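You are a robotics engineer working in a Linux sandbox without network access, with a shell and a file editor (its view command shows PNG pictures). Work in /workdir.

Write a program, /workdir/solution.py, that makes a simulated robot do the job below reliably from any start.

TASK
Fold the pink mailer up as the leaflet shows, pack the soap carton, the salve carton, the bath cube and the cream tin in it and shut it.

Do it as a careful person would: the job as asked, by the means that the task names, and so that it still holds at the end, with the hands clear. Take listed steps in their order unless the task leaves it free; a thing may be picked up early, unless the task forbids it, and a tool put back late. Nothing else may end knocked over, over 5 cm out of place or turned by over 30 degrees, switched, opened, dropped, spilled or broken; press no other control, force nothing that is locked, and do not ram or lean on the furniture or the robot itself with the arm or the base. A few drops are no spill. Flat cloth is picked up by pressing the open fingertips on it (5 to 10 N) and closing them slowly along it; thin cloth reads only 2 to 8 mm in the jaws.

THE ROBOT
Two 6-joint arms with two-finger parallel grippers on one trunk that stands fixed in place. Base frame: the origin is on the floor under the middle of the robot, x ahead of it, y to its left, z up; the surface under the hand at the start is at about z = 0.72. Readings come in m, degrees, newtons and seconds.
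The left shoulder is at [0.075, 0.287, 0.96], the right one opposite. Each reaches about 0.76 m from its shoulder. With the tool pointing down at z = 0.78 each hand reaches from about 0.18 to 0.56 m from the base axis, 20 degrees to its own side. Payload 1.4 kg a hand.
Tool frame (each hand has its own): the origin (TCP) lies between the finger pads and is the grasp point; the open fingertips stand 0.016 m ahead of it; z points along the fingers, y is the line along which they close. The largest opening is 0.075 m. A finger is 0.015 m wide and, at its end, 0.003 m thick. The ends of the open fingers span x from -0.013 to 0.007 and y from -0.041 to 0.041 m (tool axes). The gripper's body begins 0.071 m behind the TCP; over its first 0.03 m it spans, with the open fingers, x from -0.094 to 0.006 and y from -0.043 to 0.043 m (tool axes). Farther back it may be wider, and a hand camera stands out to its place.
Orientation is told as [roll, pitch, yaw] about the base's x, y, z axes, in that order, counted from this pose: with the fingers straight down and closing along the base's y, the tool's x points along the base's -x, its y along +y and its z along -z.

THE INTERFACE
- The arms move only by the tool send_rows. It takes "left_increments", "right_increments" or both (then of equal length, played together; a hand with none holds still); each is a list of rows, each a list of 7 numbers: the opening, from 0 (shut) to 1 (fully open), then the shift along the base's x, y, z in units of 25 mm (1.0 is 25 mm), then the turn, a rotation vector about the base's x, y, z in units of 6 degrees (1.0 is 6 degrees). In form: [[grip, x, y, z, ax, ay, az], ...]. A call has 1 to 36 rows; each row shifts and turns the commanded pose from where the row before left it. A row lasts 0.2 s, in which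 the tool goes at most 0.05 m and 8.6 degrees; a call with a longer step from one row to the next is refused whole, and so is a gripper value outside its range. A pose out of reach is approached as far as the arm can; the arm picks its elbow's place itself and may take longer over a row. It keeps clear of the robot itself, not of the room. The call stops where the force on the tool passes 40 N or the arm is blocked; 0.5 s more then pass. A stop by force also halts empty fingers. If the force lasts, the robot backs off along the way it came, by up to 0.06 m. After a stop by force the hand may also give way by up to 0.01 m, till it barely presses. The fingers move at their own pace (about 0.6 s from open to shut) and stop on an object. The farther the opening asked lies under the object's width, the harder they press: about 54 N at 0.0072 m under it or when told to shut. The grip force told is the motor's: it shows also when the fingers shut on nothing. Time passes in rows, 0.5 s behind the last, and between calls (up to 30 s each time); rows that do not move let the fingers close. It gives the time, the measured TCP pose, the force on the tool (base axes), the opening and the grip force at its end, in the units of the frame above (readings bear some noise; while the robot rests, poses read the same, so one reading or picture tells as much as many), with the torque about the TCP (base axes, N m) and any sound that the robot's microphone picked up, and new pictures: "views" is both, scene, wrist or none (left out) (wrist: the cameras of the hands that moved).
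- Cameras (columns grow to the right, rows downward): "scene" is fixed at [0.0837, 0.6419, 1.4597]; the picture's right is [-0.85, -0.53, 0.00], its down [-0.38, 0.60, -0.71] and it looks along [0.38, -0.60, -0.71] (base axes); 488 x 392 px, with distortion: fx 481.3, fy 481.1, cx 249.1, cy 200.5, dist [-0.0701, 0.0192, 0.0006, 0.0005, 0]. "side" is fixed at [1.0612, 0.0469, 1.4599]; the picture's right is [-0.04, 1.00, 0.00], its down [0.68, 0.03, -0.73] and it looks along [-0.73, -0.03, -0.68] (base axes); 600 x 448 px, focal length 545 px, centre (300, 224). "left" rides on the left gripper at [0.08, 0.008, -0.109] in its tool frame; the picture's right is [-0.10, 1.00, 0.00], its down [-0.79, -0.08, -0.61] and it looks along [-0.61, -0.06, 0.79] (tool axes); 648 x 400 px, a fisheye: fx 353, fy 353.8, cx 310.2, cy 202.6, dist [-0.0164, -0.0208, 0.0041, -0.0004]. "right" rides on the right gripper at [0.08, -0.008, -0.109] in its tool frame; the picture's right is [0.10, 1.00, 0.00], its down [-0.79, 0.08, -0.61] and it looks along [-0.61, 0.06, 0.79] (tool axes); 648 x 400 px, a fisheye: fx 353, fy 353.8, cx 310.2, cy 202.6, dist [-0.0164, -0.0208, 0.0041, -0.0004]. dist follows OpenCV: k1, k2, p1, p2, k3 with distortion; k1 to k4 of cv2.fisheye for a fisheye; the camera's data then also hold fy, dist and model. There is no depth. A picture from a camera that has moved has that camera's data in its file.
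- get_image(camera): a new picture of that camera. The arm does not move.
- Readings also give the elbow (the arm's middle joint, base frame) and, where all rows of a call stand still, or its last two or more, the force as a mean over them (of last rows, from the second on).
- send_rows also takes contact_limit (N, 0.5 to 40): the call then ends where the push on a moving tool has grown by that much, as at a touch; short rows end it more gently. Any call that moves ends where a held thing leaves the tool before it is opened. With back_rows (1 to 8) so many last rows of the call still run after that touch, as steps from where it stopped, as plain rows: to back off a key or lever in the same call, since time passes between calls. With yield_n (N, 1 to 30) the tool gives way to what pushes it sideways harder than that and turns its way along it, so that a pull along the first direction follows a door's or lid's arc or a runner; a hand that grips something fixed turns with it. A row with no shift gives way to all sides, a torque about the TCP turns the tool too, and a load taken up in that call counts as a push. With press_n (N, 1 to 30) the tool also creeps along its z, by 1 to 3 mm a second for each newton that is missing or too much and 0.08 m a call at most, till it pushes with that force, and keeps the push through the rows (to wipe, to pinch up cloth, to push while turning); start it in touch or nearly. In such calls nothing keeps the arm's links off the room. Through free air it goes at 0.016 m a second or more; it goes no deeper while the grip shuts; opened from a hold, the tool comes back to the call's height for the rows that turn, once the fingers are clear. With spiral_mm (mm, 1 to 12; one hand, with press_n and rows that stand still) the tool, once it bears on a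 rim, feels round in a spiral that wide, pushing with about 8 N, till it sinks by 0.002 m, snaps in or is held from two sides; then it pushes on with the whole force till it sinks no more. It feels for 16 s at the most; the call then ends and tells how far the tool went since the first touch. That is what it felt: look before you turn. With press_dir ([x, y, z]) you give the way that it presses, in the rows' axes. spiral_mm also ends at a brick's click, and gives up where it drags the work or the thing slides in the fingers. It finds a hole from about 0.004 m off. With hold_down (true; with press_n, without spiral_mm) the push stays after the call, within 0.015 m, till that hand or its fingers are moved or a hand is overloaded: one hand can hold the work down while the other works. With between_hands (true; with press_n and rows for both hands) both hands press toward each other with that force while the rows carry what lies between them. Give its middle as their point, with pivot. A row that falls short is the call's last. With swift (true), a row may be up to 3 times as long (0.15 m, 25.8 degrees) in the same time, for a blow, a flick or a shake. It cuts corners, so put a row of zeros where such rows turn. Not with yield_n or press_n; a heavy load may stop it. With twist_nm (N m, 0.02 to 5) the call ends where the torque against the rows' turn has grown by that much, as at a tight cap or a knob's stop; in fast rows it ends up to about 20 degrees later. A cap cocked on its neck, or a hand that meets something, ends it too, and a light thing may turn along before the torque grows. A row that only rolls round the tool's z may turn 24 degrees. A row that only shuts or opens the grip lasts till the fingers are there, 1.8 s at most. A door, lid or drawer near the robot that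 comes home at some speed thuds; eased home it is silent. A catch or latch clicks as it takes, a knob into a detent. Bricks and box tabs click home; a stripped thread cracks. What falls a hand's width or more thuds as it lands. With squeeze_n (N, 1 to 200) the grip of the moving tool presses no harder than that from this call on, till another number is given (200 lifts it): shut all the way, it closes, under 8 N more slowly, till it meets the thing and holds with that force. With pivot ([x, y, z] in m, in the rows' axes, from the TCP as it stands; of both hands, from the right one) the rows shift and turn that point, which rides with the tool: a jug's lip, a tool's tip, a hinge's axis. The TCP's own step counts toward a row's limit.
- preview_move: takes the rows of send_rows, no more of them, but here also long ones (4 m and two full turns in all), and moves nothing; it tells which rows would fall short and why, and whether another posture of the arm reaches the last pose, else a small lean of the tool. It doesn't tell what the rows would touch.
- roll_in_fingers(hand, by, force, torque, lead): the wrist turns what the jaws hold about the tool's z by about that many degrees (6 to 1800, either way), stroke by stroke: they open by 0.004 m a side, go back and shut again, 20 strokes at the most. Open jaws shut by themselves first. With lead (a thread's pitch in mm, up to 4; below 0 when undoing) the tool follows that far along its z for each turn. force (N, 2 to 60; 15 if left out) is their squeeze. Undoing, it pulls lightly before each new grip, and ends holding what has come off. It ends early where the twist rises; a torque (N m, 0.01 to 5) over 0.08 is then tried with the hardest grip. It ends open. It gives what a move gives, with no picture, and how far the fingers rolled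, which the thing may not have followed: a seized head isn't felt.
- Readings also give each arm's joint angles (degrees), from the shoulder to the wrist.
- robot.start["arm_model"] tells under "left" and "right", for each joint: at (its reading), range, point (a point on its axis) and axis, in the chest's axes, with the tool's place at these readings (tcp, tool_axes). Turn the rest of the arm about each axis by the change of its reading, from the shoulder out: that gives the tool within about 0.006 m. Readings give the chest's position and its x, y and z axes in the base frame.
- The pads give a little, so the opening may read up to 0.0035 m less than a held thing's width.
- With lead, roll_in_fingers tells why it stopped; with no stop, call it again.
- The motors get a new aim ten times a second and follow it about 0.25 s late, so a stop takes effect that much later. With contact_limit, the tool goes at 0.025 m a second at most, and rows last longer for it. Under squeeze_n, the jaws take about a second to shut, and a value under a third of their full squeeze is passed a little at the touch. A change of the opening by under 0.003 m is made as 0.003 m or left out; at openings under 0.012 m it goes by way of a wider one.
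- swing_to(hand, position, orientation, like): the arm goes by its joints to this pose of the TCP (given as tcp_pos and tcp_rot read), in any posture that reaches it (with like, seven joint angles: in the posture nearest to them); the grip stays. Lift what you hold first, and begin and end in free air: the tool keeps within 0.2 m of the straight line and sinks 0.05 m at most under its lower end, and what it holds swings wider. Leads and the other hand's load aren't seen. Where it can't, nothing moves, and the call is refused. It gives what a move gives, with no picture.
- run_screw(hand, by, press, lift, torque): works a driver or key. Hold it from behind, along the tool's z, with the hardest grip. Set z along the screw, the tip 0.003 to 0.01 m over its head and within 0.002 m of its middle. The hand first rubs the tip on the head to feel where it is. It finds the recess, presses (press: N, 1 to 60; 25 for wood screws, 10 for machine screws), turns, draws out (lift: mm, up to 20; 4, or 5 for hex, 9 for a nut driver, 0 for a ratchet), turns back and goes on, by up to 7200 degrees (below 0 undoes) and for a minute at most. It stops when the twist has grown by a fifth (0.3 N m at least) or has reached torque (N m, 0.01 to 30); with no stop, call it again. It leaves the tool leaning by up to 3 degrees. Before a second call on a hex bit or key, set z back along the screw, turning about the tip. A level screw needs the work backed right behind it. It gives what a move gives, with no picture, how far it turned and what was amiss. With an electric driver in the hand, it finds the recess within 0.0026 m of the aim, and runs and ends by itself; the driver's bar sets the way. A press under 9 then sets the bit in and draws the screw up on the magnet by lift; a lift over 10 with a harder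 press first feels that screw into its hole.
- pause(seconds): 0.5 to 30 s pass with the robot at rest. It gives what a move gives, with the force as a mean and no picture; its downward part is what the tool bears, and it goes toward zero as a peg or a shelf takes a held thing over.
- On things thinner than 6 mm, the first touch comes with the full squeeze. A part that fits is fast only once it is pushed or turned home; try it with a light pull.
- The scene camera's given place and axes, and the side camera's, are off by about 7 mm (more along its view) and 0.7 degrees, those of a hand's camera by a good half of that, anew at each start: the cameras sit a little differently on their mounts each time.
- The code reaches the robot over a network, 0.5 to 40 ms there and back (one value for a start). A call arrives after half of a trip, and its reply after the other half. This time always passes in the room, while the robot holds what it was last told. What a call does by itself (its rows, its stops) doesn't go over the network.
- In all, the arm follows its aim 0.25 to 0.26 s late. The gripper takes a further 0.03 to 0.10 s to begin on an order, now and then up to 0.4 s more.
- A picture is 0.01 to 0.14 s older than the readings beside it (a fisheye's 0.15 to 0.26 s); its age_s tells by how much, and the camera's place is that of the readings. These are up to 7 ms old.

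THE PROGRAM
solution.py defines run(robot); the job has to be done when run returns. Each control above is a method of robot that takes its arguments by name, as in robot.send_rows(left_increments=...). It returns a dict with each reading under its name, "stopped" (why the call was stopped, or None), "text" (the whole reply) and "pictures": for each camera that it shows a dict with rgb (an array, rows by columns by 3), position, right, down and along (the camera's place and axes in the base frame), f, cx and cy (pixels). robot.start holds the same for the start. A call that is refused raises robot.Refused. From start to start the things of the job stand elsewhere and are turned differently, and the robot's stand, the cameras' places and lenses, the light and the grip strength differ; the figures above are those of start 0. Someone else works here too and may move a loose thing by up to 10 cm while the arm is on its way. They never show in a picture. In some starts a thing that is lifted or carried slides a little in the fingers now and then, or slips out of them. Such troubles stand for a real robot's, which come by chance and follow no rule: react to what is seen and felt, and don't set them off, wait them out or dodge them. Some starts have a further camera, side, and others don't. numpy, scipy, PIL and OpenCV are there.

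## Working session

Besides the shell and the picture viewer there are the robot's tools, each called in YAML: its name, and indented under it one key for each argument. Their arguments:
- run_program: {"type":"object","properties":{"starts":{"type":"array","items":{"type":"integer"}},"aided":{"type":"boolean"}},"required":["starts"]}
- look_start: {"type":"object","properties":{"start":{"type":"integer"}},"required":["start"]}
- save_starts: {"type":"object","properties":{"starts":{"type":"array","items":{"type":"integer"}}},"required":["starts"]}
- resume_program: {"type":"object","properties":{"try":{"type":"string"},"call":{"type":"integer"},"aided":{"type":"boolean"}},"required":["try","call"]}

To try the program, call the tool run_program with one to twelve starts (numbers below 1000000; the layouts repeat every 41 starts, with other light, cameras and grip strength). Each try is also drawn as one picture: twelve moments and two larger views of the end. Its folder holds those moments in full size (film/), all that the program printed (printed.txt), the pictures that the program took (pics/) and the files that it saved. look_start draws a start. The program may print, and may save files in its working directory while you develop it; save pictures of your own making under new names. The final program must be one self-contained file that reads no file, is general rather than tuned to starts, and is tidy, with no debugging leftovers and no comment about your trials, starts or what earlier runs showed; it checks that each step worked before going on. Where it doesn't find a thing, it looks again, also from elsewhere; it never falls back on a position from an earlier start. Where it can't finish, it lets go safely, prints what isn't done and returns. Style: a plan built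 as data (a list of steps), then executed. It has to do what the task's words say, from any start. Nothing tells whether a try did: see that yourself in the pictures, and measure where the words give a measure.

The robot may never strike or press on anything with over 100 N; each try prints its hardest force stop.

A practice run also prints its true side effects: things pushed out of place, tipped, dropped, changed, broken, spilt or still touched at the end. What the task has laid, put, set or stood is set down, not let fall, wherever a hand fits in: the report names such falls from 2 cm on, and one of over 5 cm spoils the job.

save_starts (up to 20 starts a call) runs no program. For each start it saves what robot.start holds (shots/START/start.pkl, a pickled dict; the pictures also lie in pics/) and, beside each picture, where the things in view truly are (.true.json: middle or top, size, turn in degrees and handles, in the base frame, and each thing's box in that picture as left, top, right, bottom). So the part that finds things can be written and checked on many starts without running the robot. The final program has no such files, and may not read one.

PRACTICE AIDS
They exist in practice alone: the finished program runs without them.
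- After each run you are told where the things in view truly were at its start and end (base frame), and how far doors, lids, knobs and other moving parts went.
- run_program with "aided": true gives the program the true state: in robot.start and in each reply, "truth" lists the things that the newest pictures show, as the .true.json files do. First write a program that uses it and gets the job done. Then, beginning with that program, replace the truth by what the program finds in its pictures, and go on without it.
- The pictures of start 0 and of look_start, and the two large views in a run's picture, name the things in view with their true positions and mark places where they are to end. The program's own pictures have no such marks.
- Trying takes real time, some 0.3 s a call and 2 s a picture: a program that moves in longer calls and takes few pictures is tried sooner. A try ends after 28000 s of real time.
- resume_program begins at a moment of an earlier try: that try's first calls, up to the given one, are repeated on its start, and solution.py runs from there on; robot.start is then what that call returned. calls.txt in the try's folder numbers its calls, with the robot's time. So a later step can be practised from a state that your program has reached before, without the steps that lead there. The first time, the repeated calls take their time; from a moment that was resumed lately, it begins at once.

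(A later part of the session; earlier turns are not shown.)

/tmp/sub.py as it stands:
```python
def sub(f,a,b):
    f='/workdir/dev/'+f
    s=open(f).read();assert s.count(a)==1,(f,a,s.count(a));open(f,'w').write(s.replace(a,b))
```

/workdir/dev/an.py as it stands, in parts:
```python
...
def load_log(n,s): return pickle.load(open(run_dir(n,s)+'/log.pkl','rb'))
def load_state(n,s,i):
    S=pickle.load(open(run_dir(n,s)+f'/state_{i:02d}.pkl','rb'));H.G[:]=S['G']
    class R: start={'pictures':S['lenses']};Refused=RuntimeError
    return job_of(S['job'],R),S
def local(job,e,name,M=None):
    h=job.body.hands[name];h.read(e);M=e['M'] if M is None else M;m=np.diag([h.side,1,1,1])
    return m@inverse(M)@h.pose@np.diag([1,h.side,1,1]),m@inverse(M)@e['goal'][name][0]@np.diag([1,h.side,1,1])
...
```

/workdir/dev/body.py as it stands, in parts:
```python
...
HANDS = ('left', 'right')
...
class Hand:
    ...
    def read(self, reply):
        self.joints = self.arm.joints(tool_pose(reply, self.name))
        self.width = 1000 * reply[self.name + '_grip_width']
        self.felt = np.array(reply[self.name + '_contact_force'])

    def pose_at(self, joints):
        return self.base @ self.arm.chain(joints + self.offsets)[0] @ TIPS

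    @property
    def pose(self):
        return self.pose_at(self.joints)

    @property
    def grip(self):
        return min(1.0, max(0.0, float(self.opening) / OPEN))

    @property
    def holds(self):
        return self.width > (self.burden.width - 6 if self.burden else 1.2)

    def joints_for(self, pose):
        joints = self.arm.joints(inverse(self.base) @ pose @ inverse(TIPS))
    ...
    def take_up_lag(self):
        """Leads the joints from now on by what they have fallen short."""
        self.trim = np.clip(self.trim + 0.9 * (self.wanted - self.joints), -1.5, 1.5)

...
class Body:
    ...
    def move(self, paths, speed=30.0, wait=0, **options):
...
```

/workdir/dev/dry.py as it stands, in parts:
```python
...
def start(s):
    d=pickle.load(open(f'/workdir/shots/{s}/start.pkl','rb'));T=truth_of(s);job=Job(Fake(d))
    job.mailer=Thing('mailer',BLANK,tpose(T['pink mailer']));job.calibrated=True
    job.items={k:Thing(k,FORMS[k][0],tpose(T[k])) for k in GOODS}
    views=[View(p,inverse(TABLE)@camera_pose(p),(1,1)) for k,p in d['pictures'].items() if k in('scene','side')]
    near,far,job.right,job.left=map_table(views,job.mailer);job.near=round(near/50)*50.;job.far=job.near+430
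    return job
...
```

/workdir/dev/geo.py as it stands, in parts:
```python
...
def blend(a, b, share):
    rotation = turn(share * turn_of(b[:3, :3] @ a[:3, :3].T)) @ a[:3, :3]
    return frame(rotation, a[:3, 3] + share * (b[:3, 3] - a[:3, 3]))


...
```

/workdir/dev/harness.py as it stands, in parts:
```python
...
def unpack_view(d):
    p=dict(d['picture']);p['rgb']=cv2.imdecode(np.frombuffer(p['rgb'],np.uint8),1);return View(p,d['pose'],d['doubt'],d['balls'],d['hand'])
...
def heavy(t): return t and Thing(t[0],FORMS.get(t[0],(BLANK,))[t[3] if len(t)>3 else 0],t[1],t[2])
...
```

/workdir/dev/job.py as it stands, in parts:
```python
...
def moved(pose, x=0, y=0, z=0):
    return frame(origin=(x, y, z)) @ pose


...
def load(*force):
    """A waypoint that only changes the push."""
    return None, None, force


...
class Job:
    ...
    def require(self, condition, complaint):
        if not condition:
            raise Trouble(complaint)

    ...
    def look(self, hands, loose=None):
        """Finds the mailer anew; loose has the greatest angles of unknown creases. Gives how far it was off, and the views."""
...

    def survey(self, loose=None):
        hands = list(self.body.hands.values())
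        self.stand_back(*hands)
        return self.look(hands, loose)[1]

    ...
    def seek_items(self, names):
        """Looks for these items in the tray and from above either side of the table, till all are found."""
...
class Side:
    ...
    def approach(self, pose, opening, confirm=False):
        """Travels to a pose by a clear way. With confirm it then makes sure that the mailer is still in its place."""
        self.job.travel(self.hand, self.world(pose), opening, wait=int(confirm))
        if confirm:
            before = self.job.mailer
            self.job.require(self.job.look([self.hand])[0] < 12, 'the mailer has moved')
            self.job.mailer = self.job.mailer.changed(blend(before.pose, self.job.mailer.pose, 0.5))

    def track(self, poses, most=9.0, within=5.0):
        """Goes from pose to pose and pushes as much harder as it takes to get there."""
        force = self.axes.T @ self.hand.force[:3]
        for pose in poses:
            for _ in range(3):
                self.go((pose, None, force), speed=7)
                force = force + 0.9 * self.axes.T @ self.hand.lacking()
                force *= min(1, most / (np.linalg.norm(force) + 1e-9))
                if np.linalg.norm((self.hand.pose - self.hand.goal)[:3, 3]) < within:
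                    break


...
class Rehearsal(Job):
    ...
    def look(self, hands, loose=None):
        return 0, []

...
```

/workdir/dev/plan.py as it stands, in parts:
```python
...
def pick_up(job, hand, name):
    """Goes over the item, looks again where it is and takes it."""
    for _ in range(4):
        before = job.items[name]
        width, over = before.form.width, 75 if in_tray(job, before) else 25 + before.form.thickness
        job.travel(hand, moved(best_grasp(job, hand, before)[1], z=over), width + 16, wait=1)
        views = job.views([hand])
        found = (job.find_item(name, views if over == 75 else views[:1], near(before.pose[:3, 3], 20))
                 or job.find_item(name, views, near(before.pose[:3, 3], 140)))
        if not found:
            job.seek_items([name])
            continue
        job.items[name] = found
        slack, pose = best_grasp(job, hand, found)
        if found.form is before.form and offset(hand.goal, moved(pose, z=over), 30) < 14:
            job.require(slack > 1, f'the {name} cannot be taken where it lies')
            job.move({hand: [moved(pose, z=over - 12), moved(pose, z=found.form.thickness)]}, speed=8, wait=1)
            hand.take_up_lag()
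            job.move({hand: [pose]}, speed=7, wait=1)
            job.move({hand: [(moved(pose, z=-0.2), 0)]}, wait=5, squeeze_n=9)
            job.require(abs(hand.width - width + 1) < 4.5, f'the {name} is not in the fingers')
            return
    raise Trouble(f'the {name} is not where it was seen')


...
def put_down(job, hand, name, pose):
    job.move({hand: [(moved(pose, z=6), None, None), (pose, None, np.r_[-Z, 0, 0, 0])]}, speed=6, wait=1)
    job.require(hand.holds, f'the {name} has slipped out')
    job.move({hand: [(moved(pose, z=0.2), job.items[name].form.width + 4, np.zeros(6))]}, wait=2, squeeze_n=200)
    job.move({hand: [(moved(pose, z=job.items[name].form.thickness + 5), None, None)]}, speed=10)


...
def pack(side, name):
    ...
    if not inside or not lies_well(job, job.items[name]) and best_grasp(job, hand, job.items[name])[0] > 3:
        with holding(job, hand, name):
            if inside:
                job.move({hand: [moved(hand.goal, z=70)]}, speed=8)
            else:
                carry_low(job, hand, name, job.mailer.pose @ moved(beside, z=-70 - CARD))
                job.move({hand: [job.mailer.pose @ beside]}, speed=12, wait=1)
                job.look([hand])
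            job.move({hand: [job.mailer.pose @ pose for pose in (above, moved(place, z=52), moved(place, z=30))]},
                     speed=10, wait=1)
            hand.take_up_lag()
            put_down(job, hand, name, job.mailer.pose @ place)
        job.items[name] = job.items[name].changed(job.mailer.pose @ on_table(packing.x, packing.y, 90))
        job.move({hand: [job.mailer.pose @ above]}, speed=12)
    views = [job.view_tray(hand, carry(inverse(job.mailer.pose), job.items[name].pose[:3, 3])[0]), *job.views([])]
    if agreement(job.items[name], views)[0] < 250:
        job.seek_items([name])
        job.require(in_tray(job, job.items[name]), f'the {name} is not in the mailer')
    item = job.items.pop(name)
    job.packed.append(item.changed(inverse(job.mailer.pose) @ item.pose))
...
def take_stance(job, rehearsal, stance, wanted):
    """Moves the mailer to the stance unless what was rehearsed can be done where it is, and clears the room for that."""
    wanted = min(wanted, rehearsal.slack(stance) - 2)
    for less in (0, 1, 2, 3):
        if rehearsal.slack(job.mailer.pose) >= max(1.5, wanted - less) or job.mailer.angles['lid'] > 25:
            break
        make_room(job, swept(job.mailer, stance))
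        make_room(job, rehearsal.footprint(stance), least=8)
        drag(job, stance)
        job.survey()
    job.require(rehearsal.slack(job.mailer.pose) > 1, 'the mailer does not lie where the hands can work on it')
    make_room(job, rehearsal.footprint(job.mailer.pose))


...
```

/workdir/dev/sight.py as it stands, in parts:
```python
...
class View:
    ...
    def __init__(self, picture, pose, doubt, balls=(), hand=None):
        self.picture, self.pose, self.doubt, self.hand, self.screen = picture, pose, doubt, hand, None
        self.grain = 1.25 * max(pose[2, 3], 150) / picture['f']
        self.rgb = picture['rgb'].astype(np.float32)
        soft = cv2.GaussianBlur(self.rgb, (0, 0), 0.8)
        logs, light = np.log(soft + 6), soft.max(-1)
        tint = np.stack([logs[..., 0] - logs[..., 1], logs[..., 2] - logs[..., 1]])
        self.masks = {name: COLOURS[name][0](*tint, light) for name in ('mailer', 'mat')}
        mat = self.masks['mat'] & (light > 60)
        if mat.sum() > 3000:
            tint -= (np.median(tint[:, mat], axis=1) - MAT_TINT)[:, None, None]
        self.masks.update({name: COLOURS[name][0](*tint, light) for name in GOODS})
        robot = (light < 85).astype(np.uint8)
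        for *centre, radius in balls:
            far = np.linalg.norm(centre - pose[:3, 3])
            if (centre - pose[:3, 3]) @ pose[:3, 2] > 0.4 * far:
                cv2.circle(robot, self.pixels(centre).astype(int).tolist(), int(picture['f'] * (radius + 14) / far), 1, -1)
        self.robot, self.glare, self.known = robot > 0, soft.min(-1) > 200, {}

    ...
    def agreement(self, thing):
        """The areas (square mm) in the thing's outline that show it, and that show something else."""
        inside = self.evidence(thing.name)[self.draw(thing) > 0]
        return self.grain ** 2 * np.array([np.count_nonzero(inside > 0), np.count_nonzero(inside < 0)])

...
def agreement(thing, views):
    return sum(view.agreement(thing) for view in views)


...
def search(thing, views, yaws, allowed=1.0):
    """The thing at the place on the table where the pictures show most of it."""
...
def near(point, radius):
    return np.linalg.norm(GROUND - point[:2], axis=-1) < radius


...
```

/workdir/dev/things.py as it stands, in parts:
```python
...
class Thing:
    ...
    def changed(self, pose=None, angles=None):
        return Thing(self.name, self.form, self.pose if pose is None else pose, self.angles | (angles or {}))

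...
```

View /tmp/o.png

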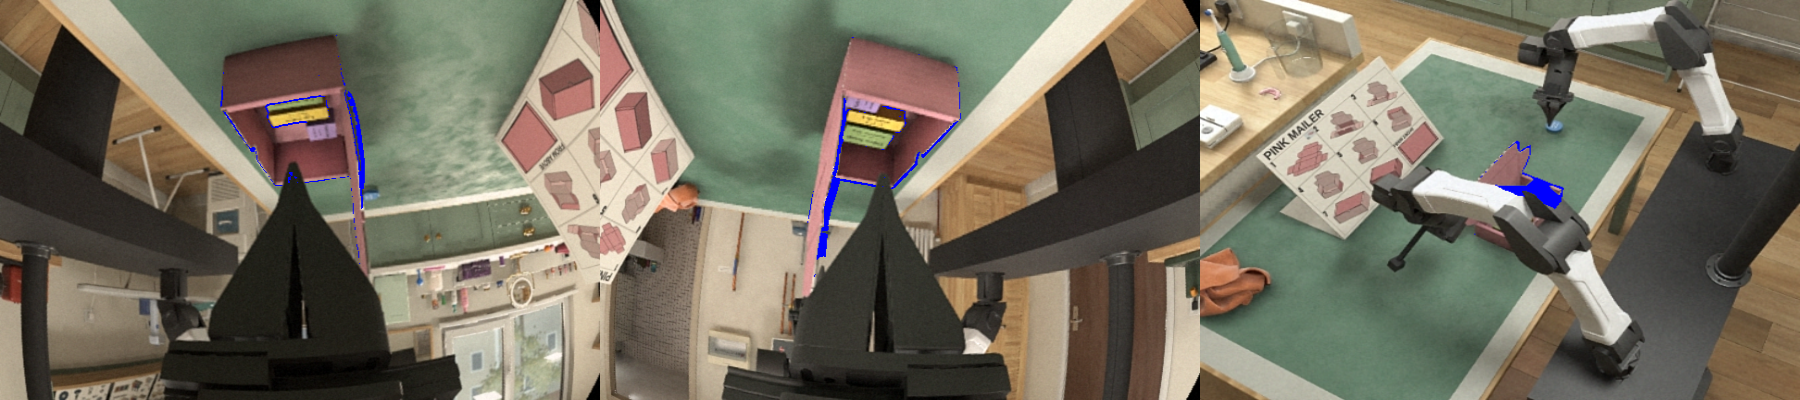

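```bash
cd /workdir/dev; cat > /tmp/t.py <<'E'
exec(open('/tmp/sub.py').read())
sub('sight.py',"(radius + 14) / far","(1.8 * radius + 14) / far")
sub('job.py','''    def survey(self, loose=None):''','''    def confirm(self, hand):
        """Makes sure that the mailer is still in its place, now that a hand has come near."""
        before = self.mailer
        self.require(self.look([hand])[0] < 12, 'the mailer has moved')
        self.mailer = self.mailer.changed(blend(before.pose, self.mailer.pose, 0.5))

    def survey(self, loose=None):''')
sub('job.py','''            before = self.job.mailer
            self.job.require(self.job.look([self.hand])[0] < 12, 'the mailer has moved')
            self.job.mailer = self.job.mailer.changed(blend(before.pose, self.job.mailer.pose, 0.5))
''','''            self.job.confirm(self.hand)
''')
sub('body.py','''    @property
    def grip(self):''','''    @property
    def lag(self):
        return np.linalg.norm((self.pose - self.goal)[:3, 3])

    @property
    def grip(self):''')
sub('job.py',"if np.linalg.norm((self.hand.pose - self.hand.goal)[:3, 3]) < within:","if self.hand.lag < within:")
sub('plan.py','''    job.require(hand.holds, f'the {name} has slipped out')
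''','''    job.require(hand.holds, f'the {name} has slipped out')
    job.require(hand.lag < 14, f'the {name} does not go down')
''')
sub('plan.py','''            job.move({hand: [job.mailer.pose @ pose for pose in (above, moved(place, z=52), moved(place, z=30))]},
                     speed=10, wait=1)
            hand.take_up_lag()
''','''            job.move({hand: [job.mailer.pose @ above]}, speed=10, wait=1)
            job.confirm(hand)
            job.move({hand: [job.mailer.pose @ moved(place, z=z) for z in (52, 30)]}, speed=10, wait=1)
            job.require(hand.lag < 14, f'the {name} does not go down')
            hand.take_up_lag()
''')
sub('plan.py','''        job.seek_items([name])
        job.require(in_tray''','''        job.survey()
        job.seek_items([name])
        job.require(in_tray''')
E
python3 - < /tmp/t.py; cat > /tmp/t.py <<'E'
from an import *
import re
D=pickle.load(open('/workdir/runs/123_start16/looks/0439.pkl','rb'))
V=[unpack_view(v) for v in D['views']];m=heavy(D['after']);print([v.agreement(m) for v in V])
# lag at put_down
for d in sorted(glob.glob('/workdir/runs/12[23]_start*')):
    n,s=map(int,re.findall(r'(\d+)_start(\d+)',d)[0])
    if not os.path.exists(d+'/state_08.pkl'): continue
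    job,S=load_state(n,s,8);o=[]
    for e in load_log(n,s):
        if e['call']=='send_rows' and (re.search('put_down:9[12]',e['where']) or re.search('pack:19[34]$',e['where'])):
            name=[k for k in HANDS if k+'_increments' in e['args']][0];p,g=local(job,e,name);o.append(e['where'].split('/')[-1][1]+'%.0f/%.0f'%(np.linalg.norm((p-g)[:3,3]),(p-g)[2,3]))
    print(n,s,*o)
E
python3 - < /tmp/t.py; cd ../runs;  sed -n '/^\[12\]/,$p' 123_start17/out.txt | cut -c1-200 | head -60
```

```text
[array([8655.3,  670.1]), array([8547.3,  861.7]), array([13414.2,  1577.6])]
122 1 u3/-1 u2/1 u3/3 u3/1 u3/-1 u1/-0 u3/2 u4/2 a6/4 a2/-1 u4/-2 u3/0 a7/5 a1/-1 u3/2 u5/2 a2/-0 a3/-0 u5/-3 u2/1 a2/1 a3/-2
122 10 u2/-1 u1/0 u1/0 u7/5 a4/2 a3/-2 u3/-1 u3/1 a1/1 a2/-2 u1/1 u1/-0 a3/2 a3/-0 u7/5 u2/1 a3/1 a3/-3
122 11 u3/-0 u3/2 u2/-0 u2/1 u10/9 u5/4 u3/-0 u4/2 a3/2 a3/-3 u3/-1 u2/-1 a2/1 a3/-1 u2/-1 u2/-0 a2/-1 a3/-2 u3/1 u3/1 a2/2 a2/-2
122 15 u2/1 u3/2 u3/-1 u2/-0 u3/-1 u3/1 u2/-1 u3/1 a3/2 a3/-3 u3/1 u2/0 a2/1 a3/-0 u1/-0 u3/0 a3/-2 a2/-2 u2/-1 u2/1 a2/1 a3/-2
122 37 u2/0 u3/2 u2/-1 u6/3 u4/-3 u1/0 u1/-0 u4/2 a3/1 a1/-0 u1/-0 u1/0 a1/1 a4/-4 u2/2 u2/1 a4/2 a1/1 u2/-1 u1/1 a2/1 a4/-3
122 4 u3/-3 u3/-1 u3/-0 u4/2 u2/0 u2/1 u2/-1 u2/0 a3/1 a3/-0 u1/-1 u2/0 a6/4 a1/-1 u2/1 u1/-1 a2/0 a2/-1 u4/-2 u2/-1 a3/-1 a1/-0
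122 6 u2/-2 u1/0 u3/-1 u3/2 u2/-1 u6/3 a7/3 a4/-2 u4/-0 u2/1 a5/3 a4/-3 u2/-1 u1/1 a2/-0 a3/-3 u3/-2 u2/-0 a3/0 a5/-4
122 7 u4/-1 u3/1 u6/-5 u4/-4 u3/2 u4/2 a4/-0 a3/-2 u6/-4 u3/0 a4/2 a5/-5 u3/3 u4/3 a6/5 a2/0 u6/-4 u1/-1
122 8 u2/-0 u4/3 u4/-2 u2/-0 u2/2 u4/2 a4/1 a1/1 u2/-1 u1/0 a2/-1 a4/-3 u4/4 u2/1 a5/1 a2/2 u4/-3 u2/-1 a3/2 a4/-3
123 16 u4/-2 u3/-1 a2/-1 u4/-1 a4/-1 u4/-1 a2/-0 u4/-2
123 17 u4/-1 u3/-1 u4/-2 u3/-1 a4/-1 u3/-1 a0/-0 u2/1 a3/-2 u3/-0 a2/-1 u5/-2
123 19 u5/-1 u4/-2 u4/-2 u5/-2 a40/30 u63/46 u3/-1 a2/-0 u5/-3 a4/-1 u3/-1 a3/-1 u3/-2
123 20 u7/7 u5/-1 u3/-1 u7/-4 a2/-1 u3/-0 a2/1 u2/2 a1/-0 u2/0 a1/1 u3/0
123 22 u6/-3 u3/0 u5/-1 a4/-2 u3/-2 a2/-0 u5/-3 a1/1 u2/0 a3/-2 u8/-4
123 23 u4/-0 u4/-2 a2/-2 u3/-1 a3/-2 u2/-1 a3/-3 u3/-1 a1/-0 u9/7
123 25 u1/0 u2/-1 u6/-3 a2/-1 u4/-1 a2/2 u3/-1 a2/0 u2/-0 a2/-0 u2/-0
123 27 u1/-1 u3/-1 a3/-1 u4/-1 a3/-2 u5/-3 a3/-2 u5/5 a3/-3 u5/-2
123 31 u4/-2 a4/-1 u4/0 a2/1 u4/-1 a2/1 u2/1 a2/1 u3/-2
[12] call 534 t 1022 real 1950: shut the lid (right)
  538 look l at [410. -40. -95.] moved [ 1.5  1.6 -0.1] ERR [ 0.3  1.8 -0.9]
  558 look l at [406. -37. -96.] moved [-2.6  4.3 -1.8] ERR [-0.   2.3 -0.6] | Rwing 172~172
  579 look r at [406. -38. -93.] moved [-0.4 -1.4  2.9] ERR [ 0.6 -0.1 -0.8] lid 15(14) | Lwing 172~172 Rwing 103~100
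    581 fold_tuck:410 6/6 r [ 25.   42.  210.6] w 51.7 BOX [ 1. -0.  1.] Rtop 93 back 90 Lwing 172 lid 14 Rwing 103 tuck 5
    583 fold_tuck:411 1/1 l [ 67.7  37.1 107.9] w 4.8 N 46
    585 fold_tuck:413 3/3 r [ 24.8  28.9 205.1] w 51.2 lid 16 tuck 13
    587 fold_tuck:413 2/2 r [ 25.1  22.  200.5] w 51.2 tuck 21
    589 fold_tuck:413 2/2 r [ 24.9  12.9 189.4] w 51.2 tuck 40
    591 fold_tuck:413 2/2 r [ 24.1   6.1 167.9] w 51.5 tuck 68
    593 fold_tuck:413 3/3 r [ 26.3  12.4 148.2] w 51.7 tuck 95
    595 fold_tuck:417 1/1 l [ 65.4  36.7 108.9] w 4.8 N 46 BOX [ 1.  2. -0.]
    597 fold_tuck:419 6/6 r [ 25.9  18.6 141. ] w 28.0 tuck 116
    599 fold_tuck:423 1/1 r [ 25.9  18.8 141.3] w 28.1
    601 release_wing:380 16/16 l [133.   28.2 103.9] w 35.8 Lwing 103
    603 lead_tuck_in:462 2/2 l [166.1  55.8 103.9] w 35.8
    606 lead_tuck_in:464 11/11 l [-2.4 63.6 40.9] w 0.0 N 39
    608 lead_tuck_in:470 5/5 r [ 24.6   6.3 134.4] w 28.3 lid 25
    610 lead_tuck_in:468 1/1 l [-2.9 62.8 40.7] w 0.0 N 39
    612 lead_tuck_in:470 6/6 r [ 25.6  -8.2 120.2] w 28.7 N 4 lid 38
    614 lead_tuck_in:470 4/4 r [ 25.5 -16.6 103. ] w 31.6 N 3 lid 49
    616 lead_tuck_in:470 2/2 r [ 25.6 -20.1  93.8] w 32.1 N 5 BOX [2. 4. 1.] lid 56
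    618 lead_tuck_in:470 2/2 r [ 26.  -22.2  87.2] w 32.1 N 5 lid 60
    620 lead_tuck_in:471 1/1 l [-3.  66.5 42.1] w 0.0 N 39 BOX [-0.  5.  1.]
    622 lead_tuck_in:472 10/10 r [ 22.6 -55.5  68.1] w 72.1 BOX [ 1. -3. -2.] lid 74 tuck 69
    624 shut_lid:484 4/4 r [ 22.6 -58.6  59.2] w 72.1 lid 83 tuck 66
    626 shut_lid:484 4/4 r [ 21.7 -60.5  54.6] w 72.1 front 91 lid 86 tuck 53
    629 shut_lid:486 14/14 r [ 24.6 -51.   93.8] w 72.0 lid 58 tuck 58
    631 shut_lid:487 4/4 r [ 25.5 -51.3 139.2] w 72.0 lid 53
    633 shut_lid:489 8/8 l [47.  77.4 50.3] w 0.0 N 38
  637 look r at [402. -37. -96.] moved [-3.6  0.7 -2.2] ERR [0.9 1.6 0.1] lid 54(53) | Lwing 103~100 tuck 58~88
  640 look r at [402. -39. -96.] moved [-0.5 -1.4  0. ] ERR [0.4 0.2 0.1] lid 54(53) tuck 56(58)
  646 look lr at [401. -38. -96.] moved [-0.3  0.9 -0.1] ERR [ 0.1  1.1 -0. ] lid 53(53) tuck 55(58) Lwing 85(103) Rwing 72(103)
shut the lid: the lid is at 53 degrees
  650 look lr at [402. -38. -96.] moved [ 0.1 -0.4  0. ] ERR [ 0.2  0.7 -0. ] lid 53(53) tuck 56(58) Lwing 66(103) Rwing 57(103)
  667 look r at [405. -41. -94.] moved [ 3.4 -2.6  1.9] ERR [ 0.6  2.1 -0.1] lid 52(53) | Lwing 172~172
    669 fold_tuck:410 6/6 r [ 25.4 -55.2 126.9] w 52.4 BOX [2. 0. 0.] Lwing 172 tuck 60
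    671 fold_tuck:411 1/1 l [ 72.6  -0.8 100.9] w 4.5 N 50 BOX [-2.  9.  2.]
    673 fold_tuck:413 3/3 r [ 26.  -44.  110.4] w 52.4
    675 fold_tuck:413 3/3 r [ 26.2 -30.2 104.3] w 52.5 BOX [-3. 12.  3.] tuck 66
    677 fold_tuck:417 1/1 l [ 71.7  -0.  102.4] w 4.3 N 50
    679 fold_tuck:419 4/4 r [ 24.7 -25.6 102. ] w 48.3 N 49 BOX [-6. 17.  4.]
    681 fold_tuck:423 1/1 r [ 24.7 -25.6 102.1] w 48.3 N 49
   !! 683 lead_tuck_in:461/release_wing:380 stopped: stopped in row 3 (right hand): the held thing left the tool; the commanded pose is now the
    683 release_wing:380 15/15 l [75.3 -5.1 99.5] w 31.1 BOX [-4. 35.  5.] Lwing 103 lid 57 tuck 46
    685 release_wing:380 1/1 r [ 27.9 -18.9 100.6] w 29.0 N 2 BOX [-4. 39.  5.]
    687 release_wing:380 13/13 l [131.   -9.7  95.2] w 34.2
    689 lead_tuck_in:462 2/2 l [161.9  18.8  93.9] w 34.2
    692 lead_tuck_in:464 11/11 l [-0.6 91.2 65.1] w 0.0 N 36 BOX [-2. 40.  5.] tuck 51
    694 lead_tuck_in:468 1/1 l [-1.3 89.2 65.3] w 0.0 N 37
    696 lead_tuck_in:470 6/6 r [ 31.8 -26.4  85.6] w 33.0 N 3 BOX [-1. 42.  6.] lid 68 tuck 37
    698 lead_tuck_in:470 2/2 r [ 32.  -28.5  77.6] w 33.3 N 3 lid 72
    700 lead_tuck_in:470 2/2 r [ 33.3 -26.3  69. ] w 33.0 BOX [-0. 44.  7.] lid 75 tuck 44
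    702 lead_tuck_in:471 1/1 l [-6.8 77.7 68. ] w 0.0 N 36 tuck 50
    704 lead_tuck_in:472 10/10 r [ 31.4 -64.2  57.7] w 71.5 back 91 tuck 56
    706 shut_lid:484 4/4 r [ 31.2 -68.2  47.7] w 71.5 tuck 60
    708 shut_lid:484 4/4 r [ 34.8 -82.8  23.5] w 71.5
    711 shut_lid:486 14/14 r [ 28.9 -54.   90.3] w 71.5 lid 68 tuck 66
    713 shut_lid:487 4/4 r [ 26.1 -50.5 134.5] w 71.5
    715 shut_lid:489 8/8 l [39.9 82.6 68. ] w 0.0 N 36 BOX [-11.  45.   8.] lid 66
```

```bash
cd /workdir/runs; for s in 122_start8 122_start10 122_start11 122_start15 122_start37 123_start19 123_start20 123_start22 123_start23 123_start25 123_start27 123_start31; do echo $s; grep "lead_tuck_in:4[67][0-9] [0-9/]* r\|shut_lid:4[0-9]* [0-9/]* r" $s/out.txt | sed 's/^ *[0-9]* [a-z_]*:[0-9]* [0-9/]* r //' | tail -n +3 | head -9 | cut -c1-70 | tr -s ' ' | tr '\n' '|'; echo; done
```

```text
122_start8
[ 27.8 -16.3 100.5] w 30.2 N 2 lid 52|[ 27.8 -19.2 92.2] w 30.8 N 6 lid 58|[ 27.7 -21.8 80.8] w 32.1 N 4 Lwing 106 lid 66|[ 24.8 -54.2 66.1] w 71.6 BOX [ 1. -3. -2.] Lwing 103 lid 76 tuck 101|[ 25.1 -57.3 56. ] w 71.6 lid 86 tuck 93|[ 24.4 -59.4 48.5] w 71.6 lid 91 tuck 88|[ 27.7 -54.5 84.4] w 71.4|[ 26.8 -51.8 91.3] w 71.4|[ 26.8 -50.4 135.7] w 71.4|
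122_start10
[ 25.6 -18.9 96.2] w 30.8 N 14 BOX [-2. 4. 2.] lid 55 Lwing 104|[ 25.5 -21. 88.5] w 32.0 N 4 lid 60|[ 25.5 -21.5 81.9] w 32.0 N 4 BOX [-3. 6. 2.] lid 64|[ 22. -54.8 65.7] w 71.8 BOX [-2. -3. -0.] lid 75 tuck 101|[ 23. -57.5 55.4] w 71.8 lid 86 tuck 94|[ 21.1 -60.2 47.7] w 72.2 lid 91 tuck 88|[ 25. -52.2 83.8] w 71.8|[ 23.9 -49.2 93.3] w 71.8|[ 25.4 -49.8 136.4] w 71.8|
122_start11
[ 28. -19. 100.1] w 30.4 N 2 BOX [1. 3. 1.] lid 53|[ 27.9 -21.4 89.6] w 32.6 N 10 Lwing 106 lid 59|[ 27.7 -21.5 83.7] w 32.0 N 6 BOX [0. 5. 2.] lid 64|[ 22.9 -53. 68.9] w 72.5 BOX [-0. -3. -1.] Lwing 103 lid 74 tuck 102|[ 23.7 -56.7 57.6] w 72.5 lid 85 tuck 94|[ 23.1 -60.3 48.6] w 72.5 BOX [-0. -5. -1.] lid 91 tuck 88|[ 24.7 -53.1 86. ] w 72.4|[ 25.1 -51.2 93.4] w 72.4|[ 25.9 -51. 138.5] w 72.4|
122_start15
[ 29.1 -14.1 100.9] w 30.7 N 3 Lwing 104 lid 52|[ 29.4 -16.8 94.1] w 31.0 N 4 lid 57|[ 29.2 -20. 81.9] w 31.6 N 8 lid 66|[ 23.3 -52.5 69.1] w 72.5 BOX [-2. -2. -1.] lid 72 tuck 102|[ 24.1 -57.9 57.1] w 72.5 lid 85 tuck 94|[ 24.1 -61.8 48.4] w 72.5 BOX [-2. -5. -1.] lid 91 tuck 88|[ 25.5 -53.8 84.8] w 72.2|[ 25.4 -51.7 92. ] w 72.2|[ 25.6 -51.5 137.4] w 72.2|
122_start37
[ 23.6 -16.7 99.6] w 30.2 N 4 lid 53|[ 23.6 -18.7 89.7] w 33.1 N 11 lid 58|[ 23.4 -19.7 79.4] w 31.9 N 4 BOX [-0. 7. 1.] lid 67|[ 22.2 -53.9 66.3] w 71.8 BOX [-0. -4. -2.] lid 75 tuck 101|[ 22.3 -57.1 55.7] w 71.8 lid 86 tuck 94|[ 21.4 -59.6 48.2] w 71.8 lid 91 tuck 88|[ 24.3 -52.9 84. ] w 71.8|[ 24.7 -51.2 90.1] w 71.8|[ 25.1 -50.6 136.5] w 71.8|
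123_start19
[ 28.6 -16.9 102.1] w 33.2 N 3 lid 50|[ 28.9 -19.8 94.7] w 31.3 N 8 lid 56 tuck 116|[ 27.5 -22.2 81.3] w 33.6 lid 66 tuck 112|[ 23.9 -52. 70.1] w 72.0 BOX [-2. -2. 1.] lid 72 tuck 102|[ 24.5 -58.3 57.6] w 72.0 BOX [-2. -5. 1.] lid 85 tuck 94|[ 23.9 -62.4 48.8] w 72.0 lid 91 tuck 88|[ 24.7 -51.2 94.1] w 71.8|[ 25.2 -49.8 139.1] w 71.8|
123_start20
[ 29.8 -17.4 103.4] w 31.4 N 3 lid 51|[ 30.4 -19.8 93.7] w 31.4 N 5 BOX [2. 6. 2.] lid 59|[ 30.9 -22.7 80.7] w 26.2 N 7 BOX [ 2. 10. 4.] lid 72 Lwing 104|[ 25.4 -55.1 67.9] w 72.0 BOX [ 4. -2. 1.] lid 76 tuck 100|[ 25.7 -58.1 58.5] w 72.0 lid 86 tuck 94|[ 24.8 -63.5 49.7] w 72.0 lid 91 tuck 88|[ 25.7 -50.1 94.3] w 71.7|[ 25.5 -50.3 139.7] w 71.7|
123_start22
[ 29.9 -16. 99.3] w 30.6 lid 52 Lwing 104|[ 30. -18.9 92.5] w 30.9 N 4 lid 57|[ 30.1 -21.6 79.7] w 31.8 N 8 lid 66|[ 25.2 -53.5 68.1] w 72.0 BOX [-0. -4. 0.] lid 72 tuck 102|[ 25.3 -57.1 60.1] w 72.0 lid 81 tuck 98|[ 23.6 -58.6 58.4] w 72.0|[ 25.8 -51.1 92.5] w 72.0|[ 25. -49.8 137.7] w 72.0|[ 28.3 -65.8 62.4] w 72.0 BOX [-1. -0. 0.]|
123_start23
[ 28.2 -16.3 101.9] w 29.9 N 2 lid 52|[ 28.1 -19.2 92.7] w 30.8 N 4 lid 58|[ 27.9 -20.7 84.5] w 32.2 N 6 lid 63|[ 22.5 -52.5 69.7] w 72.0 BOX [-2. -2. -1.] lid 72 tuck 102|[ 23.4 -59.1 56.2] w 72.0 BOX [-2. -4. -1.] lid 86 tuck 94|[ 22. -63.5 48.9] w 72.0 BOX [-1. -6. -1.] lid 91 tuck 88|[ 24.7 -50.4 93.1] w 72.0|[ 24.6 -50.2 138.8] w 72.0|
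123_start25
[ 25.9 -17.6 99.8] w 32.7 N 2 Lwing 104 lid 53|[ 25.7 -21.7 89.9] w 32.5 lid 62 tuck 111|[ 25.8 -23.4 78.2] w 32.7 lid 69|[ 22. -55.8 67.8] w 72.3 BOX [ 0. -6. -2.] lid 74 tuck 101|[ 22. -58.8 57.2] w 72.3 lid 85 tuck 94|[ 21.2 -63.7 49.1] w 72.3 BOX [ 0. -9. -2.] lid 91 tuck 88|[ 23.6 -52.7 93.3] w 72.1|[ 24.1 -52.5 138.9] w 72.1|[ 26.6 -72.1 51.9] w 72.1 BOX [-1. -1. 1.]|
123_start27
[ 25.5 -15.4 97. ] w 32.9 N 3 BOX [-4. 11. 1.] lid 54 tuck 113|[ 25.2 -17. 89.3] w 31.8 N 7 lid 60 tuck 116|[ 25.3 -18.7 84.2] w 31.8 N 6 lid 63|[ 22.6 -49.8 70. ] w 72.2 BOX [-3. 1. -1.] lid 72 tuck 102|[ 23.1 -55.4 57. ] w 71.8 BOX [-3. -1. -1.] lid 85 tuck 94|[ 23. -60.2 49.3] w 71.8 BOX [-2. -4. -1.] lid 91 tuck 88|[ 25.6 -50.4 92.8] w 71.8|[ 26.3 -50.6 136.6] w 71.8|
123_start31
[ 28.9 -18.7 97.6] w 31.3 lid 55 tuck 110|[ 29.5 -19.9 89.1] w 31.5 N 3 lid 61 tuck 113|[ 29. -20.3 80.9] w 32.8 N 5 lid 65 tuck 116|[ 24.2 -53. 69.4] w 72.2 BOX [-3. -4. -1.] lid 72 tuck 102|[ 24.7 -57.9 56.2] w 72.2 lid 85 tuck 94|[ 23.5 -61.6 47.6] w 72.2 BOX [-2. -6. -1.] lid 91 tuck 88|[ 25.7 -52.1 93.6] w 72.0|[ 24.8 -51.3 137.7] w 72.0|[ 29.1 -71.7 50.6] w 71.8 BOX [-1. -2. 0.]|
```

```bash
cd /workdir/runs; for s in 29 20 31; do echo == $s; sed -n '/^\[6\]/,/^\[7\]/p' 123_start$s/out.txt | tr -s ' ' | cut -c1-150 | head -48; done
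```

```text
== 29
[6] call 313 t 611 real 1046: fold the right side wall (right)
 317 look r at [410. -35. -91.] moved [ 1. -0.8 0.1] ERR [ 0.3 -1.8 0.4]
 325 look r at [409. -35. -92.] moved [-0.2 0.2 0. ] ERR [-0.4 -1.1 0.4] Router 40(40)
 341 look l at [411. -34. -91.] moved [1.3 1.2 0. ] ERR [ 0.9 0. -0.6] | Rtop 54~55
 345 gather:200 11/11 l [72.5 1. 49.1] w 26.6 Linner 12 RFear 87 Router 78 Rtop 67 LBear 81 Rinner 17 LFear 80 front 80 back 92 RBear 89 Rwing -3
 347 gather:200 4/4 l [72.2 1.2 51.5] w 33.8 front 77 back 88
 351 gather:200 4/4 l [73.1 1.6 47.6] w 21.6 BOX [-2. 2. 1.] RFear 89 Router 87 Rtop 75 Rinner 60 front 81 back 92
 355 press_tabs:286 5/5 r [95. 23.8 12.3] w 15.3 N 3 Router 90 Rtop 69 LBear 86 Rinner 109
 357 press_tabs:287 6/6 r [96.1 23.6 12. ] w 13.0 N 9
 359 press_tabs:288 9/9 r [96.2 21.2 8.9] w 13.0 N 8
 361 gather:200 4/4 l [71.3 3.2 46.3] w 16.4
 363 press_tabs:291 4/4 r [95.4 21.7 8.5] w 17.3 Rtop 70
 365 press_tabs:294 12/12 r [95.6 25. 14.5] w 8.5 N 49 Rtop 65 LBear 90 Rinner 115
 367 press_tabs:286 4/4 r [95. 22.2 11.6] w 17.6 Rtop 69 Rinner 108
 369 press_tabs:287 6/6 r [96.4 22.1 11.5] w 13.7 N 9 Rinner 111
 371 press_tabs:288 9/9 r [97.1 19. 7.2] w 13.9 N 9 Rtop 70
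 373 gather:200 3/3 l [70.1 4.1 45.5] w 12.4
 375 press_tabs:291 4/4 r [96.2 19.7 7.6] w 17.1 Rinner 109
 377 press_tabs:294 12/12 r [95.8 23.6 13. ] w 8.5 N 50 Rtop 65 Rinner 115
 379 press_tabs:286 4/4 r [94.7 22.4 11.8] w 17.3 Rtop 69 Rinner 108
 381 press_tabs:287 6/6 r [95.7 22.4 11.5] w 12.8 N 13 Rinner 111
 383 press_tabs:288 9/9 r [96.5 18.7 6.9] w 12.8 N 13
 385 gather:200 3/3 l [69.2 4.1 45.4] w 12.4
 387 press_tabs:291 4/4 r [96.6 20.5 7.9] w 17.1 Rtop 70 Rinner 107
 389 press_tabs:294 12/12 r [96.1 24.1 14.3] w 8.5 N 48 Rtop 64 LBear 93 Rinner 116
fold the right side wall: the tabs do not click
 404 look lr at [412. -34. -93.] moved [ 2.3 0.6 -1. ] ERR [ 0.5 -0.9 0.3] Router 50(51) | Rinner 62~35
 408 look lr at [413. -34. -92.] moved [ 0.1 -0.1 0.1] ERR [ 0.6 -1. 0.4] Router 50(51) Rinner 48(62)
 413 look l at [412. -33. -92.] moved [-0.3 0.8 0. ] ERR [ 0.3 -0.3 0.4]
 417 gather:200 12/12 l [71.8 -8.9 52. ] w 27.2 BOX [-3. 6. 2.] Router 77 Rtop 16 LBear 81 Rinner 103 LFear 83 front 92 back 82 RBear 87
 419 gather:200 4/4 l [71.8 -6.3 52.4] w 34.4
 423 gather:200 4/4 l [70.1 -9.9 52.5] w 22.5 BOX [-4. 9. 3.] Router 87 Rtop 38 LFear 88 back 80 RBear 89
 427 press_tabs:286 5/5 r [95.5 21.9 12.3] w 15.3 N 2 BOX [-1. 7. 1.] Router 90 Rtop 58 Rinner 120
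 429 press_tabs:287 6/6 r [96.3 21.7 12.2] w 13.1 N 9 Rtop 60
 431 press_tabs:288 9/9 r [97.1 19. 7.7] w 13.1 N 10 Rtop 64 Rinner 116 back 81
 433 gather:200 4/4 l [ 67.8 -11.1 52.9] w 16.2 N 2 Rtop 65
 435 press_tabs:291 4/4 r [96.9 20.7 8.7] w 16.7 N 6 Rtop 69 Rinner 108
 437 press_tabs:294 12/12 r [97.1 23.8 13.5] w 8.3 N 50 Rtop 61 Rinner 119 LFear 90
 439 press_tabs:286 4/4 r [95.2 22.2 12. ] w 17.1 Rinner 115
 441 press_tabs:287 6/6 r [97. 22.6 12.1] w 13.0 N 13 Rtop 63
 443 press_tabs:288 9/9 r [97.6 19. 8. ] w 12.4 N 10 Rtop 66
 445 gather:200 3/3 l [ 66.7 -12.4 53.3] w 12.4 N 3
 447 press_tabs:291 4/4 r [97.1 20.5 8.6] w 16.0 N 6 Rtop 70 Rinner 108
 449 press_tabs:294 12/12 r [97.2 24.1 13.8] w 8.3 N 49 Rtop 60 Rinner 119
 451 press_tabs:286 4/4 r [95.7 22.7 12.2] w 17.3 Rinner 116
 453 press_tabs:287 6/6 r [97.4 22.9 12. ] w 12.8 N 12 Rtop 62 Rinner 118
 455 press_tabs:288 9/9 r [98.2 19.5 7.4] w 12.6 N 12 Rtop 65 Rinner 115
 457 gather:200 3/3 l [ 66.2 -12. 53.5] w 12.4 N 2 LFear 92
== 20
[6] call 314 t 621 real 1093: fold the right side wall (right)
 318 look r at [402. 11. -91.] moved [ 1.3 -0.5 -0. ] ERR [-0.3 -0.9 -0.4]
 326 look r at [402. 10. -90.] moved [ 1.1 -1.5 0.1] ERR [ 0.2 -2.1 -0.3] Router 42(42) | RFear 89~86
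 342 look l at [403. 12. -91.] moved [ 0.9 2.2 -0. ] ERR [ 0.1 0.1 -0.4] | Rtop 54~55 RFear 83~86
 346 gather:200 12/12 l [73. -1. 48.3] w 27.2 LFear 81 front 81 Router 82 Rtop 71 Rinner 20 RBear 89 Linner 13 RFear 88 Rwing -3 back 92 LBear 77
 348 gather:200 4/4 l [72.5 -0.5 50.8] w 33.3 front 78 back 88
 352 gather:200 4/4 l [73.4 -0.8 46.6] w 21.8 BOX [-2. -1. 0.] front 82 Router 88 Rtop 79 Rinner 64 back 91
 356 press_tabs:286 5/5 r [92.3 25. 14.7] w 17.6 N 2 BOX [-4. -1. 0.] Router 90 Rtop 69 Rinner 107 RFear 90 LBear 84
 358 press_tabs:287 6/6 r [93.7 25.1 14.3] w 13.8 N 10 Rinner 111
 360 press_tabs:288 9/9 r [93.1 20.5 8.2] w 14.1 N 12
 362 gather:200 4/4 l [72.4 0.3 45. ] w 15.7
 364 press_tabs:291 4/4 r [91.6 21.1 7.8] w 19.8 N 21 Rtop 71 Rinner 103
 366 press_tabs:294 12/12 r [92.2 28.4 17.2] w 8.3 N 53 BOX [-6. 0. 0.] Rtop 67 Rinner 113 LBear 91
 368 press_tabs:286 4/4 r [92. 24.1 14.6] w 17.0 Rtop 69 Rinner 109
 370 press_tabs:287 6/6 r [92.2 24. 14.3] w 13.8 N 11
 372 press_tabs:288 9/9 r [91.6 19.6 8.1] w 14.1 N 11
 374 gather:200 3/3 l [71. 1.1 44.2] w 11.8
 376 press_tabs:291 4/4 r [93.8 18.9 7.2] w 17.3
 378 press_tabs:294 12/12 r [91.6 27.3 16.6] w 8.3 N 50 Rtop 65 Rinner 115
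 380 press_tabs:286 4/4 r [90.8 24.6 14.3] w 16.6 Rtop 69 Rinner 109
 382 press_tabs:287 6/6 r [91.3 24.6 14.1] w 14.1 N 13
 384 press_tabs:288 9/9 r [91.4 18.8 7.2] w 14.1 N 13
 386 gather:200 3/3 l [70.6 1. 44.3] w 11.8
 388 press_tabs:291 4/4 r [91.8 19.8 7.5] w 17.3
 390 press_tabs:294 12/12 r [90.5 27.5 17.7] w 8.3 N 53 Rtop 64 Rinner 116 LBear 94
fold the right side wall: the tabs do not click
 405 look lr at [402. 18. -90.] moved [-0.7 6.8 0.5] ERR [-1. -0.2 -0.8] Router 50(51) | front 70~72 Rinner 62~35
 409 look lr at [402. 17. -90.] moved [ 0.1 -0.6 0. ] ERR [-0.8 -0.8 -0.8] Router 50(51) Rinner 48(62)
 414 look l at [402. 17. -90.] moved [-0.3 -0.5 -0.1] ERR [-1.2 -1.3 -0.9]
 418 gather:200 14/14 l [72.3 -9.3 51.8] w 26.6 BOX [-5. 7. 3.] LFear 87 front 92 Router 80 Rtop 42 Rinner 73 RBear 86 back 76 LBear 79
 420 gather:200 4/4 l [72. -7.6 52.5] w 33.9
 424 gather:200 3/3 l [71.8 -6.5 52.8] w 38.4 Rtop 44
 !! 427 fold_side:331/roll_in:264 stopped: stopped in row 6 (right hand): the held thing left the tool; the commanded pose is now the
 430 gather:200 5/5 l [73.1 -4.4 46.8] w 21.1 BOX [-6. 7. 5.] LFear 82 front 89 Router 87 Rtop 60 Rinner 88 RBear 89 back 82
 434 press_tabs:286 5/5 r [90. 18.6 10.8] w 17.3 N 3 LFear 86 Router 90 Rtop 69 Rinner 108
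 436 press_tabs:287 6/6 r [91.6 18.7 11.2] w 14.7 N 7 Rinner 111
 438 press_tabs:288 9/9 r [90.8 14.2 4.6] w 14.7 N 8 Rtop 71
 440 gather:200 4/4 l [71.4 -3.6 45.5] w 15.4 Rinner 108
 442 press_tabs:291 4/4 r [90. 14.8 4.9] w 18.2 N 2 LFear 88 Rtop 73 Rinner 106
 444 press_tabs:294 12/12 r [91.1 21.2 13.6] w 8.6 N 53 LFear 90 Rinner 108
 !! 446 fold_side:335/press_tabs:286 heard: click, click
 446 press_tabs:286 4/4 r [91.9 19.6 11.7] w 16.6 N 3 front 91 Rtop 81 Rinner 99 back 88
 448 press_tabs:287 6/6 r [91.2 20. 11.5] w 14.1 N 13
 450 press_tabs:288 9/9 r [90.6 15. 5. ] w 14.4 N 14
 452 press_tabs:291 4/4 r [90.5 16.1 5.2] w 17.9
 454 press_tabs:297 9/9 r [91.5 23.1 14.3] w 25.6
 456 press_tabs:298 7/7 r [88.5 0.1 81. ] w 25.6
 466 look lr at [407. 24. -87.] moved [5.5 6.6 3.4] ERR [-1.4 -0.6 -0.4] Router 89(90) | front 91~93 Rtop 81~90 Rinner 99~90 RBear 90~88 RFear 90~86 b
== 31
[6] call 240 t 550 real 986: fold the right side wall (right)
 243 look r at [409. -18. -92.] moved [ 1.6 -1.1 -0. ] ERR [ 0. -1.1 -0.3]
 250 look r at [409. -19. -92.] moved [ 0.8 -1.5 0.2] ERR [-0. -2.1 -0.1] Router 41(41) | RFear 88~72
 265 look l at [410. -15. -92.] moved [ 0.7 3.6 -0.1] ERR [ 0.7 1.5 -0.2] | Rtop 50~55 RFear 83~72
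 269 gather:200 11/11 l [71.3 0.1 47.6] w 26.2 Rinner 17 Rtop 65 Router 82 RFear 88 RBear 89 LBear 75 LFear 81 Linner 14 back 92 front 82
 271 gather:200 4/4 l [71.2 -0. 50.5] w 33.8 back 87 front 79
 275 gather:200 4/4 l [72.6 -0.1 45.7] w 20.6 Rinner 54 Rtop 85 Router 90 back 91 front 83
 279 press_tabs:286 5/5 r [92.7 25.6 15.3] w 17.0 Rinner 108 Rtop 69
 281 press_tabs:287 6/6 r [94.4 25.4 13.8] w 13.2 N 6 BOX [-2. -1. -1.] Rinner 111 RFear 90
 !! 283 fold_side:335/press_tabs:288 heard: click, click
 283 press_tabs:288 9/9 r [94.7 22.3 7.8] w 13.7 N 8 Rinner 98 Rtop 82
 285 press_tabs:291 4/4 r [95.1 22.7 7.5] w 16.8 Rinner 94 Rtop 87
 287 press_tabs:297 9/9 r [92.4 23.2 13.9] w 25.8 front 84
 289 press_tabs:298 7/7 r [89.1 -1.2 80.3] w 25.8
 297 look lr at [410. -14. -92.] moved [ 0. 2.8 -0.3] ERR [1.4 0.5 0.5] Router 85(90) | Rinner 92~90 Rtop 87~90 RFear 90~72 RBear 90~90 back 91~90 fro
[7] call 297 t 672 real 1206: fold the left side wall (left)
```

```bash
cd /workdir/runs; cat > /tmp/t.py <<'E'
import glob,re
for f in sorted(glob.glob('/workdir/runs/12[23]*/out.txt')):
    L=open(f).read();m=re.search(r'^\[6\].*?(?=^\[7\]|^fold the|\Z)',L,re.S|re.M)
    if not m: continue
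    pre=L[:m.start()];cur={}
    o=[]
    for l in m[0].splitlines():
        for k in ('front','back','Rtop','Rinner'):
            x=re.search(r' %s (-?\d+)(?![~(\d])'%k,l)
            if x and 'look' not in l: cur[k]=x[1]
        if 'heard' in l: o.append('CLICK')
        x=re.search(r'(gather|press_tabs):(\d+) \S+ (\w) \[(.*?)\] w (\S+)',l)
        if x and (x[1]=='gather' or x[2] in('288','291')):
            p=[float(v) for v in x[4].split()]
            o.append(f"g{float(x[5]):.0f}(y{p[1]:.0f} z{p[2]:.0f}) {cur.get('front')}/{cur.get('back')}" if x[1]=='gather' else f"P {cur.get('front')}/{cur.get('back')} t{cur.get('Rtop')}")
        if len(o)>7: break
    print(f.split('/')[3],' | '.join(o))
E
python3 /tmp/t.py
```

```text
122_start1 g26(y1 z50) 84/92 | g33(y2 z52) 80/88 | g21(y2 z48) 85/88 | CLICK | P 86/89 t95 | g17(y3 z46) 87/91
122_start10 g26(y-2 z46) 87/92 | g34(y-2 z49) 82/88 | g22(y-2 z44) 88/91 | CLICK | P 88/91 t95 | g16(y-2 z42) 88/91
122_start11 g26(y-1 z47) 82/92 | g34(y-1 z50) 78/87 | g20(y0 z45) 84/87 | CLICK | P 87/89 t95 | g17(y-1 z42) 88/91
122_start15 g26(y0 z47) 86/92 | g33(y0 z50) 82/87 | g21(y0 z45) 87/91 | CLICK | P 87/91 t95 | g16(y1 z44) 88/91
122_start24 g26(y-0 z47) 89/89 | g34(y-1 z50) 85/84 | g21(y-1 z46) 89/89 | P 91/90 t69 | g16(y-1 z44) 91/91 | P 92/91 t68 | P 92/89 t70 | g12(y-1 z43) 92/88
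122_start30 g26(y-4 z45) 91/92 | g33(y-4 z49) 86/87 | g21(y-4 z44) 90/90 | CLICK | P 91/91 t95 | g15(y-4 z42) 91/91
122_start37 g26(y-0 z46) 85/92 | g34(y0 z49) 81/88 | g22(y1 z45) 85/91 | CLICK | P 88/91 t94 | g16(y2 z44) 88/91
122_start4 g27(y-0 z49) 79/92 | g33(y-0 z51) 77/89 | g22(y-0 z47) 81/91 | CLICK | P 82/91 t86 | g16(y2 z46) 87/91
122_start6 g26(y-1 z47) 85/92 | g33(y-1 z50) 82/88 | g21(y-2 z45) 87/91 | CLICK | P 87/91 t94 | g16(y-2 z44) 87/91
122_start7 g26(y-2 z46) 87/91 | g34(y-2 z50) 83/87 | g21(y-2 z45) 88/91 | CLICK | P 89/91 t95 | g15(y-3 z42) 89/91
122_start8 g26(y-0 z48) 82/92 | g34(y0 z51) 78/87 | g21(y-0 z47) 83/91 | CLICK | P 88/91 t95 | g16(y0 z45) 88/91
123_start16 g26(y-1 z48) 87/90 | g34(y-1 z51) 82/85 | g21(y-1 z46) 87/90 | CLICK | P 87/90 t93 | P 87/90 t95
123_start17 g26(y-3 z44) 92/86 | g34(y-4 z47) 88/82 | g21(y-4 z43) 91/85 | CLICK | P 91/86 t94 | P 91/88 t94
123_start19 g26(y-0 z48) 84/92 | g34(y-0 z51) 80/87 | g21(y-0 z46) 84/91 | P 84/91 t70 | g15(y0 z45) 85/91 | P 84/91 t70 | P 84/91 t70 | g12(y1 z44) 84/91
123_start20 g27(y-1 z48) 81/92 | g33(y-0 z51) 78/88 | g22(y-1 z47) 82/91 | P 82/91 t69 | g16(y0 z45) 82/91 | P 82/91 t71 | P 82/91 t69 | g12(y1 z44) 82/91
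123_start22 g26(y-2 z46) 88/91 | g34(y-2 z50) 83/86 | g21(y-2 z44) 88/89 | CLICK | P 88/89 t94 | P 88/89 t94
123_start23 g26(y0 z48) 84/91 | g33(y1 z51) 80/85 | g21(y1 z46) 85/91 | CLICK | P 85/91 t82 | P 86/91 t94
123_start25 g27(y-4 z46) 92/83 | g34(y-5 z49) 88/80 | g21(y-5 z44) 91/83 | CLICK | P 91/84 t82 | P 91/88 t94
123_start27 g26(y-2 z46) 89/90 | g33(y-2 z49) 85/86 | g21(y-2 z44) 89/89 | CLICK | P 89/89 t94 | P 89/89 t95
123_start29 g27(y1 z49) 80/92 | g34(y1 z52) 77/88 | g22(y2 z48) 81/92 | P 81/92 t69 | g16(y3 z46) 81/92 | P 81/92 t70 | P 81/92 t70 | g12(y4 z46) 81/92
123_start31 g26(y0 z48) 82/92 | g34(y-0 z50) 79/87 | g21(y-0 z46) 83/91 | CLICK | P 83/91 t82 | P 83/91 t87
```

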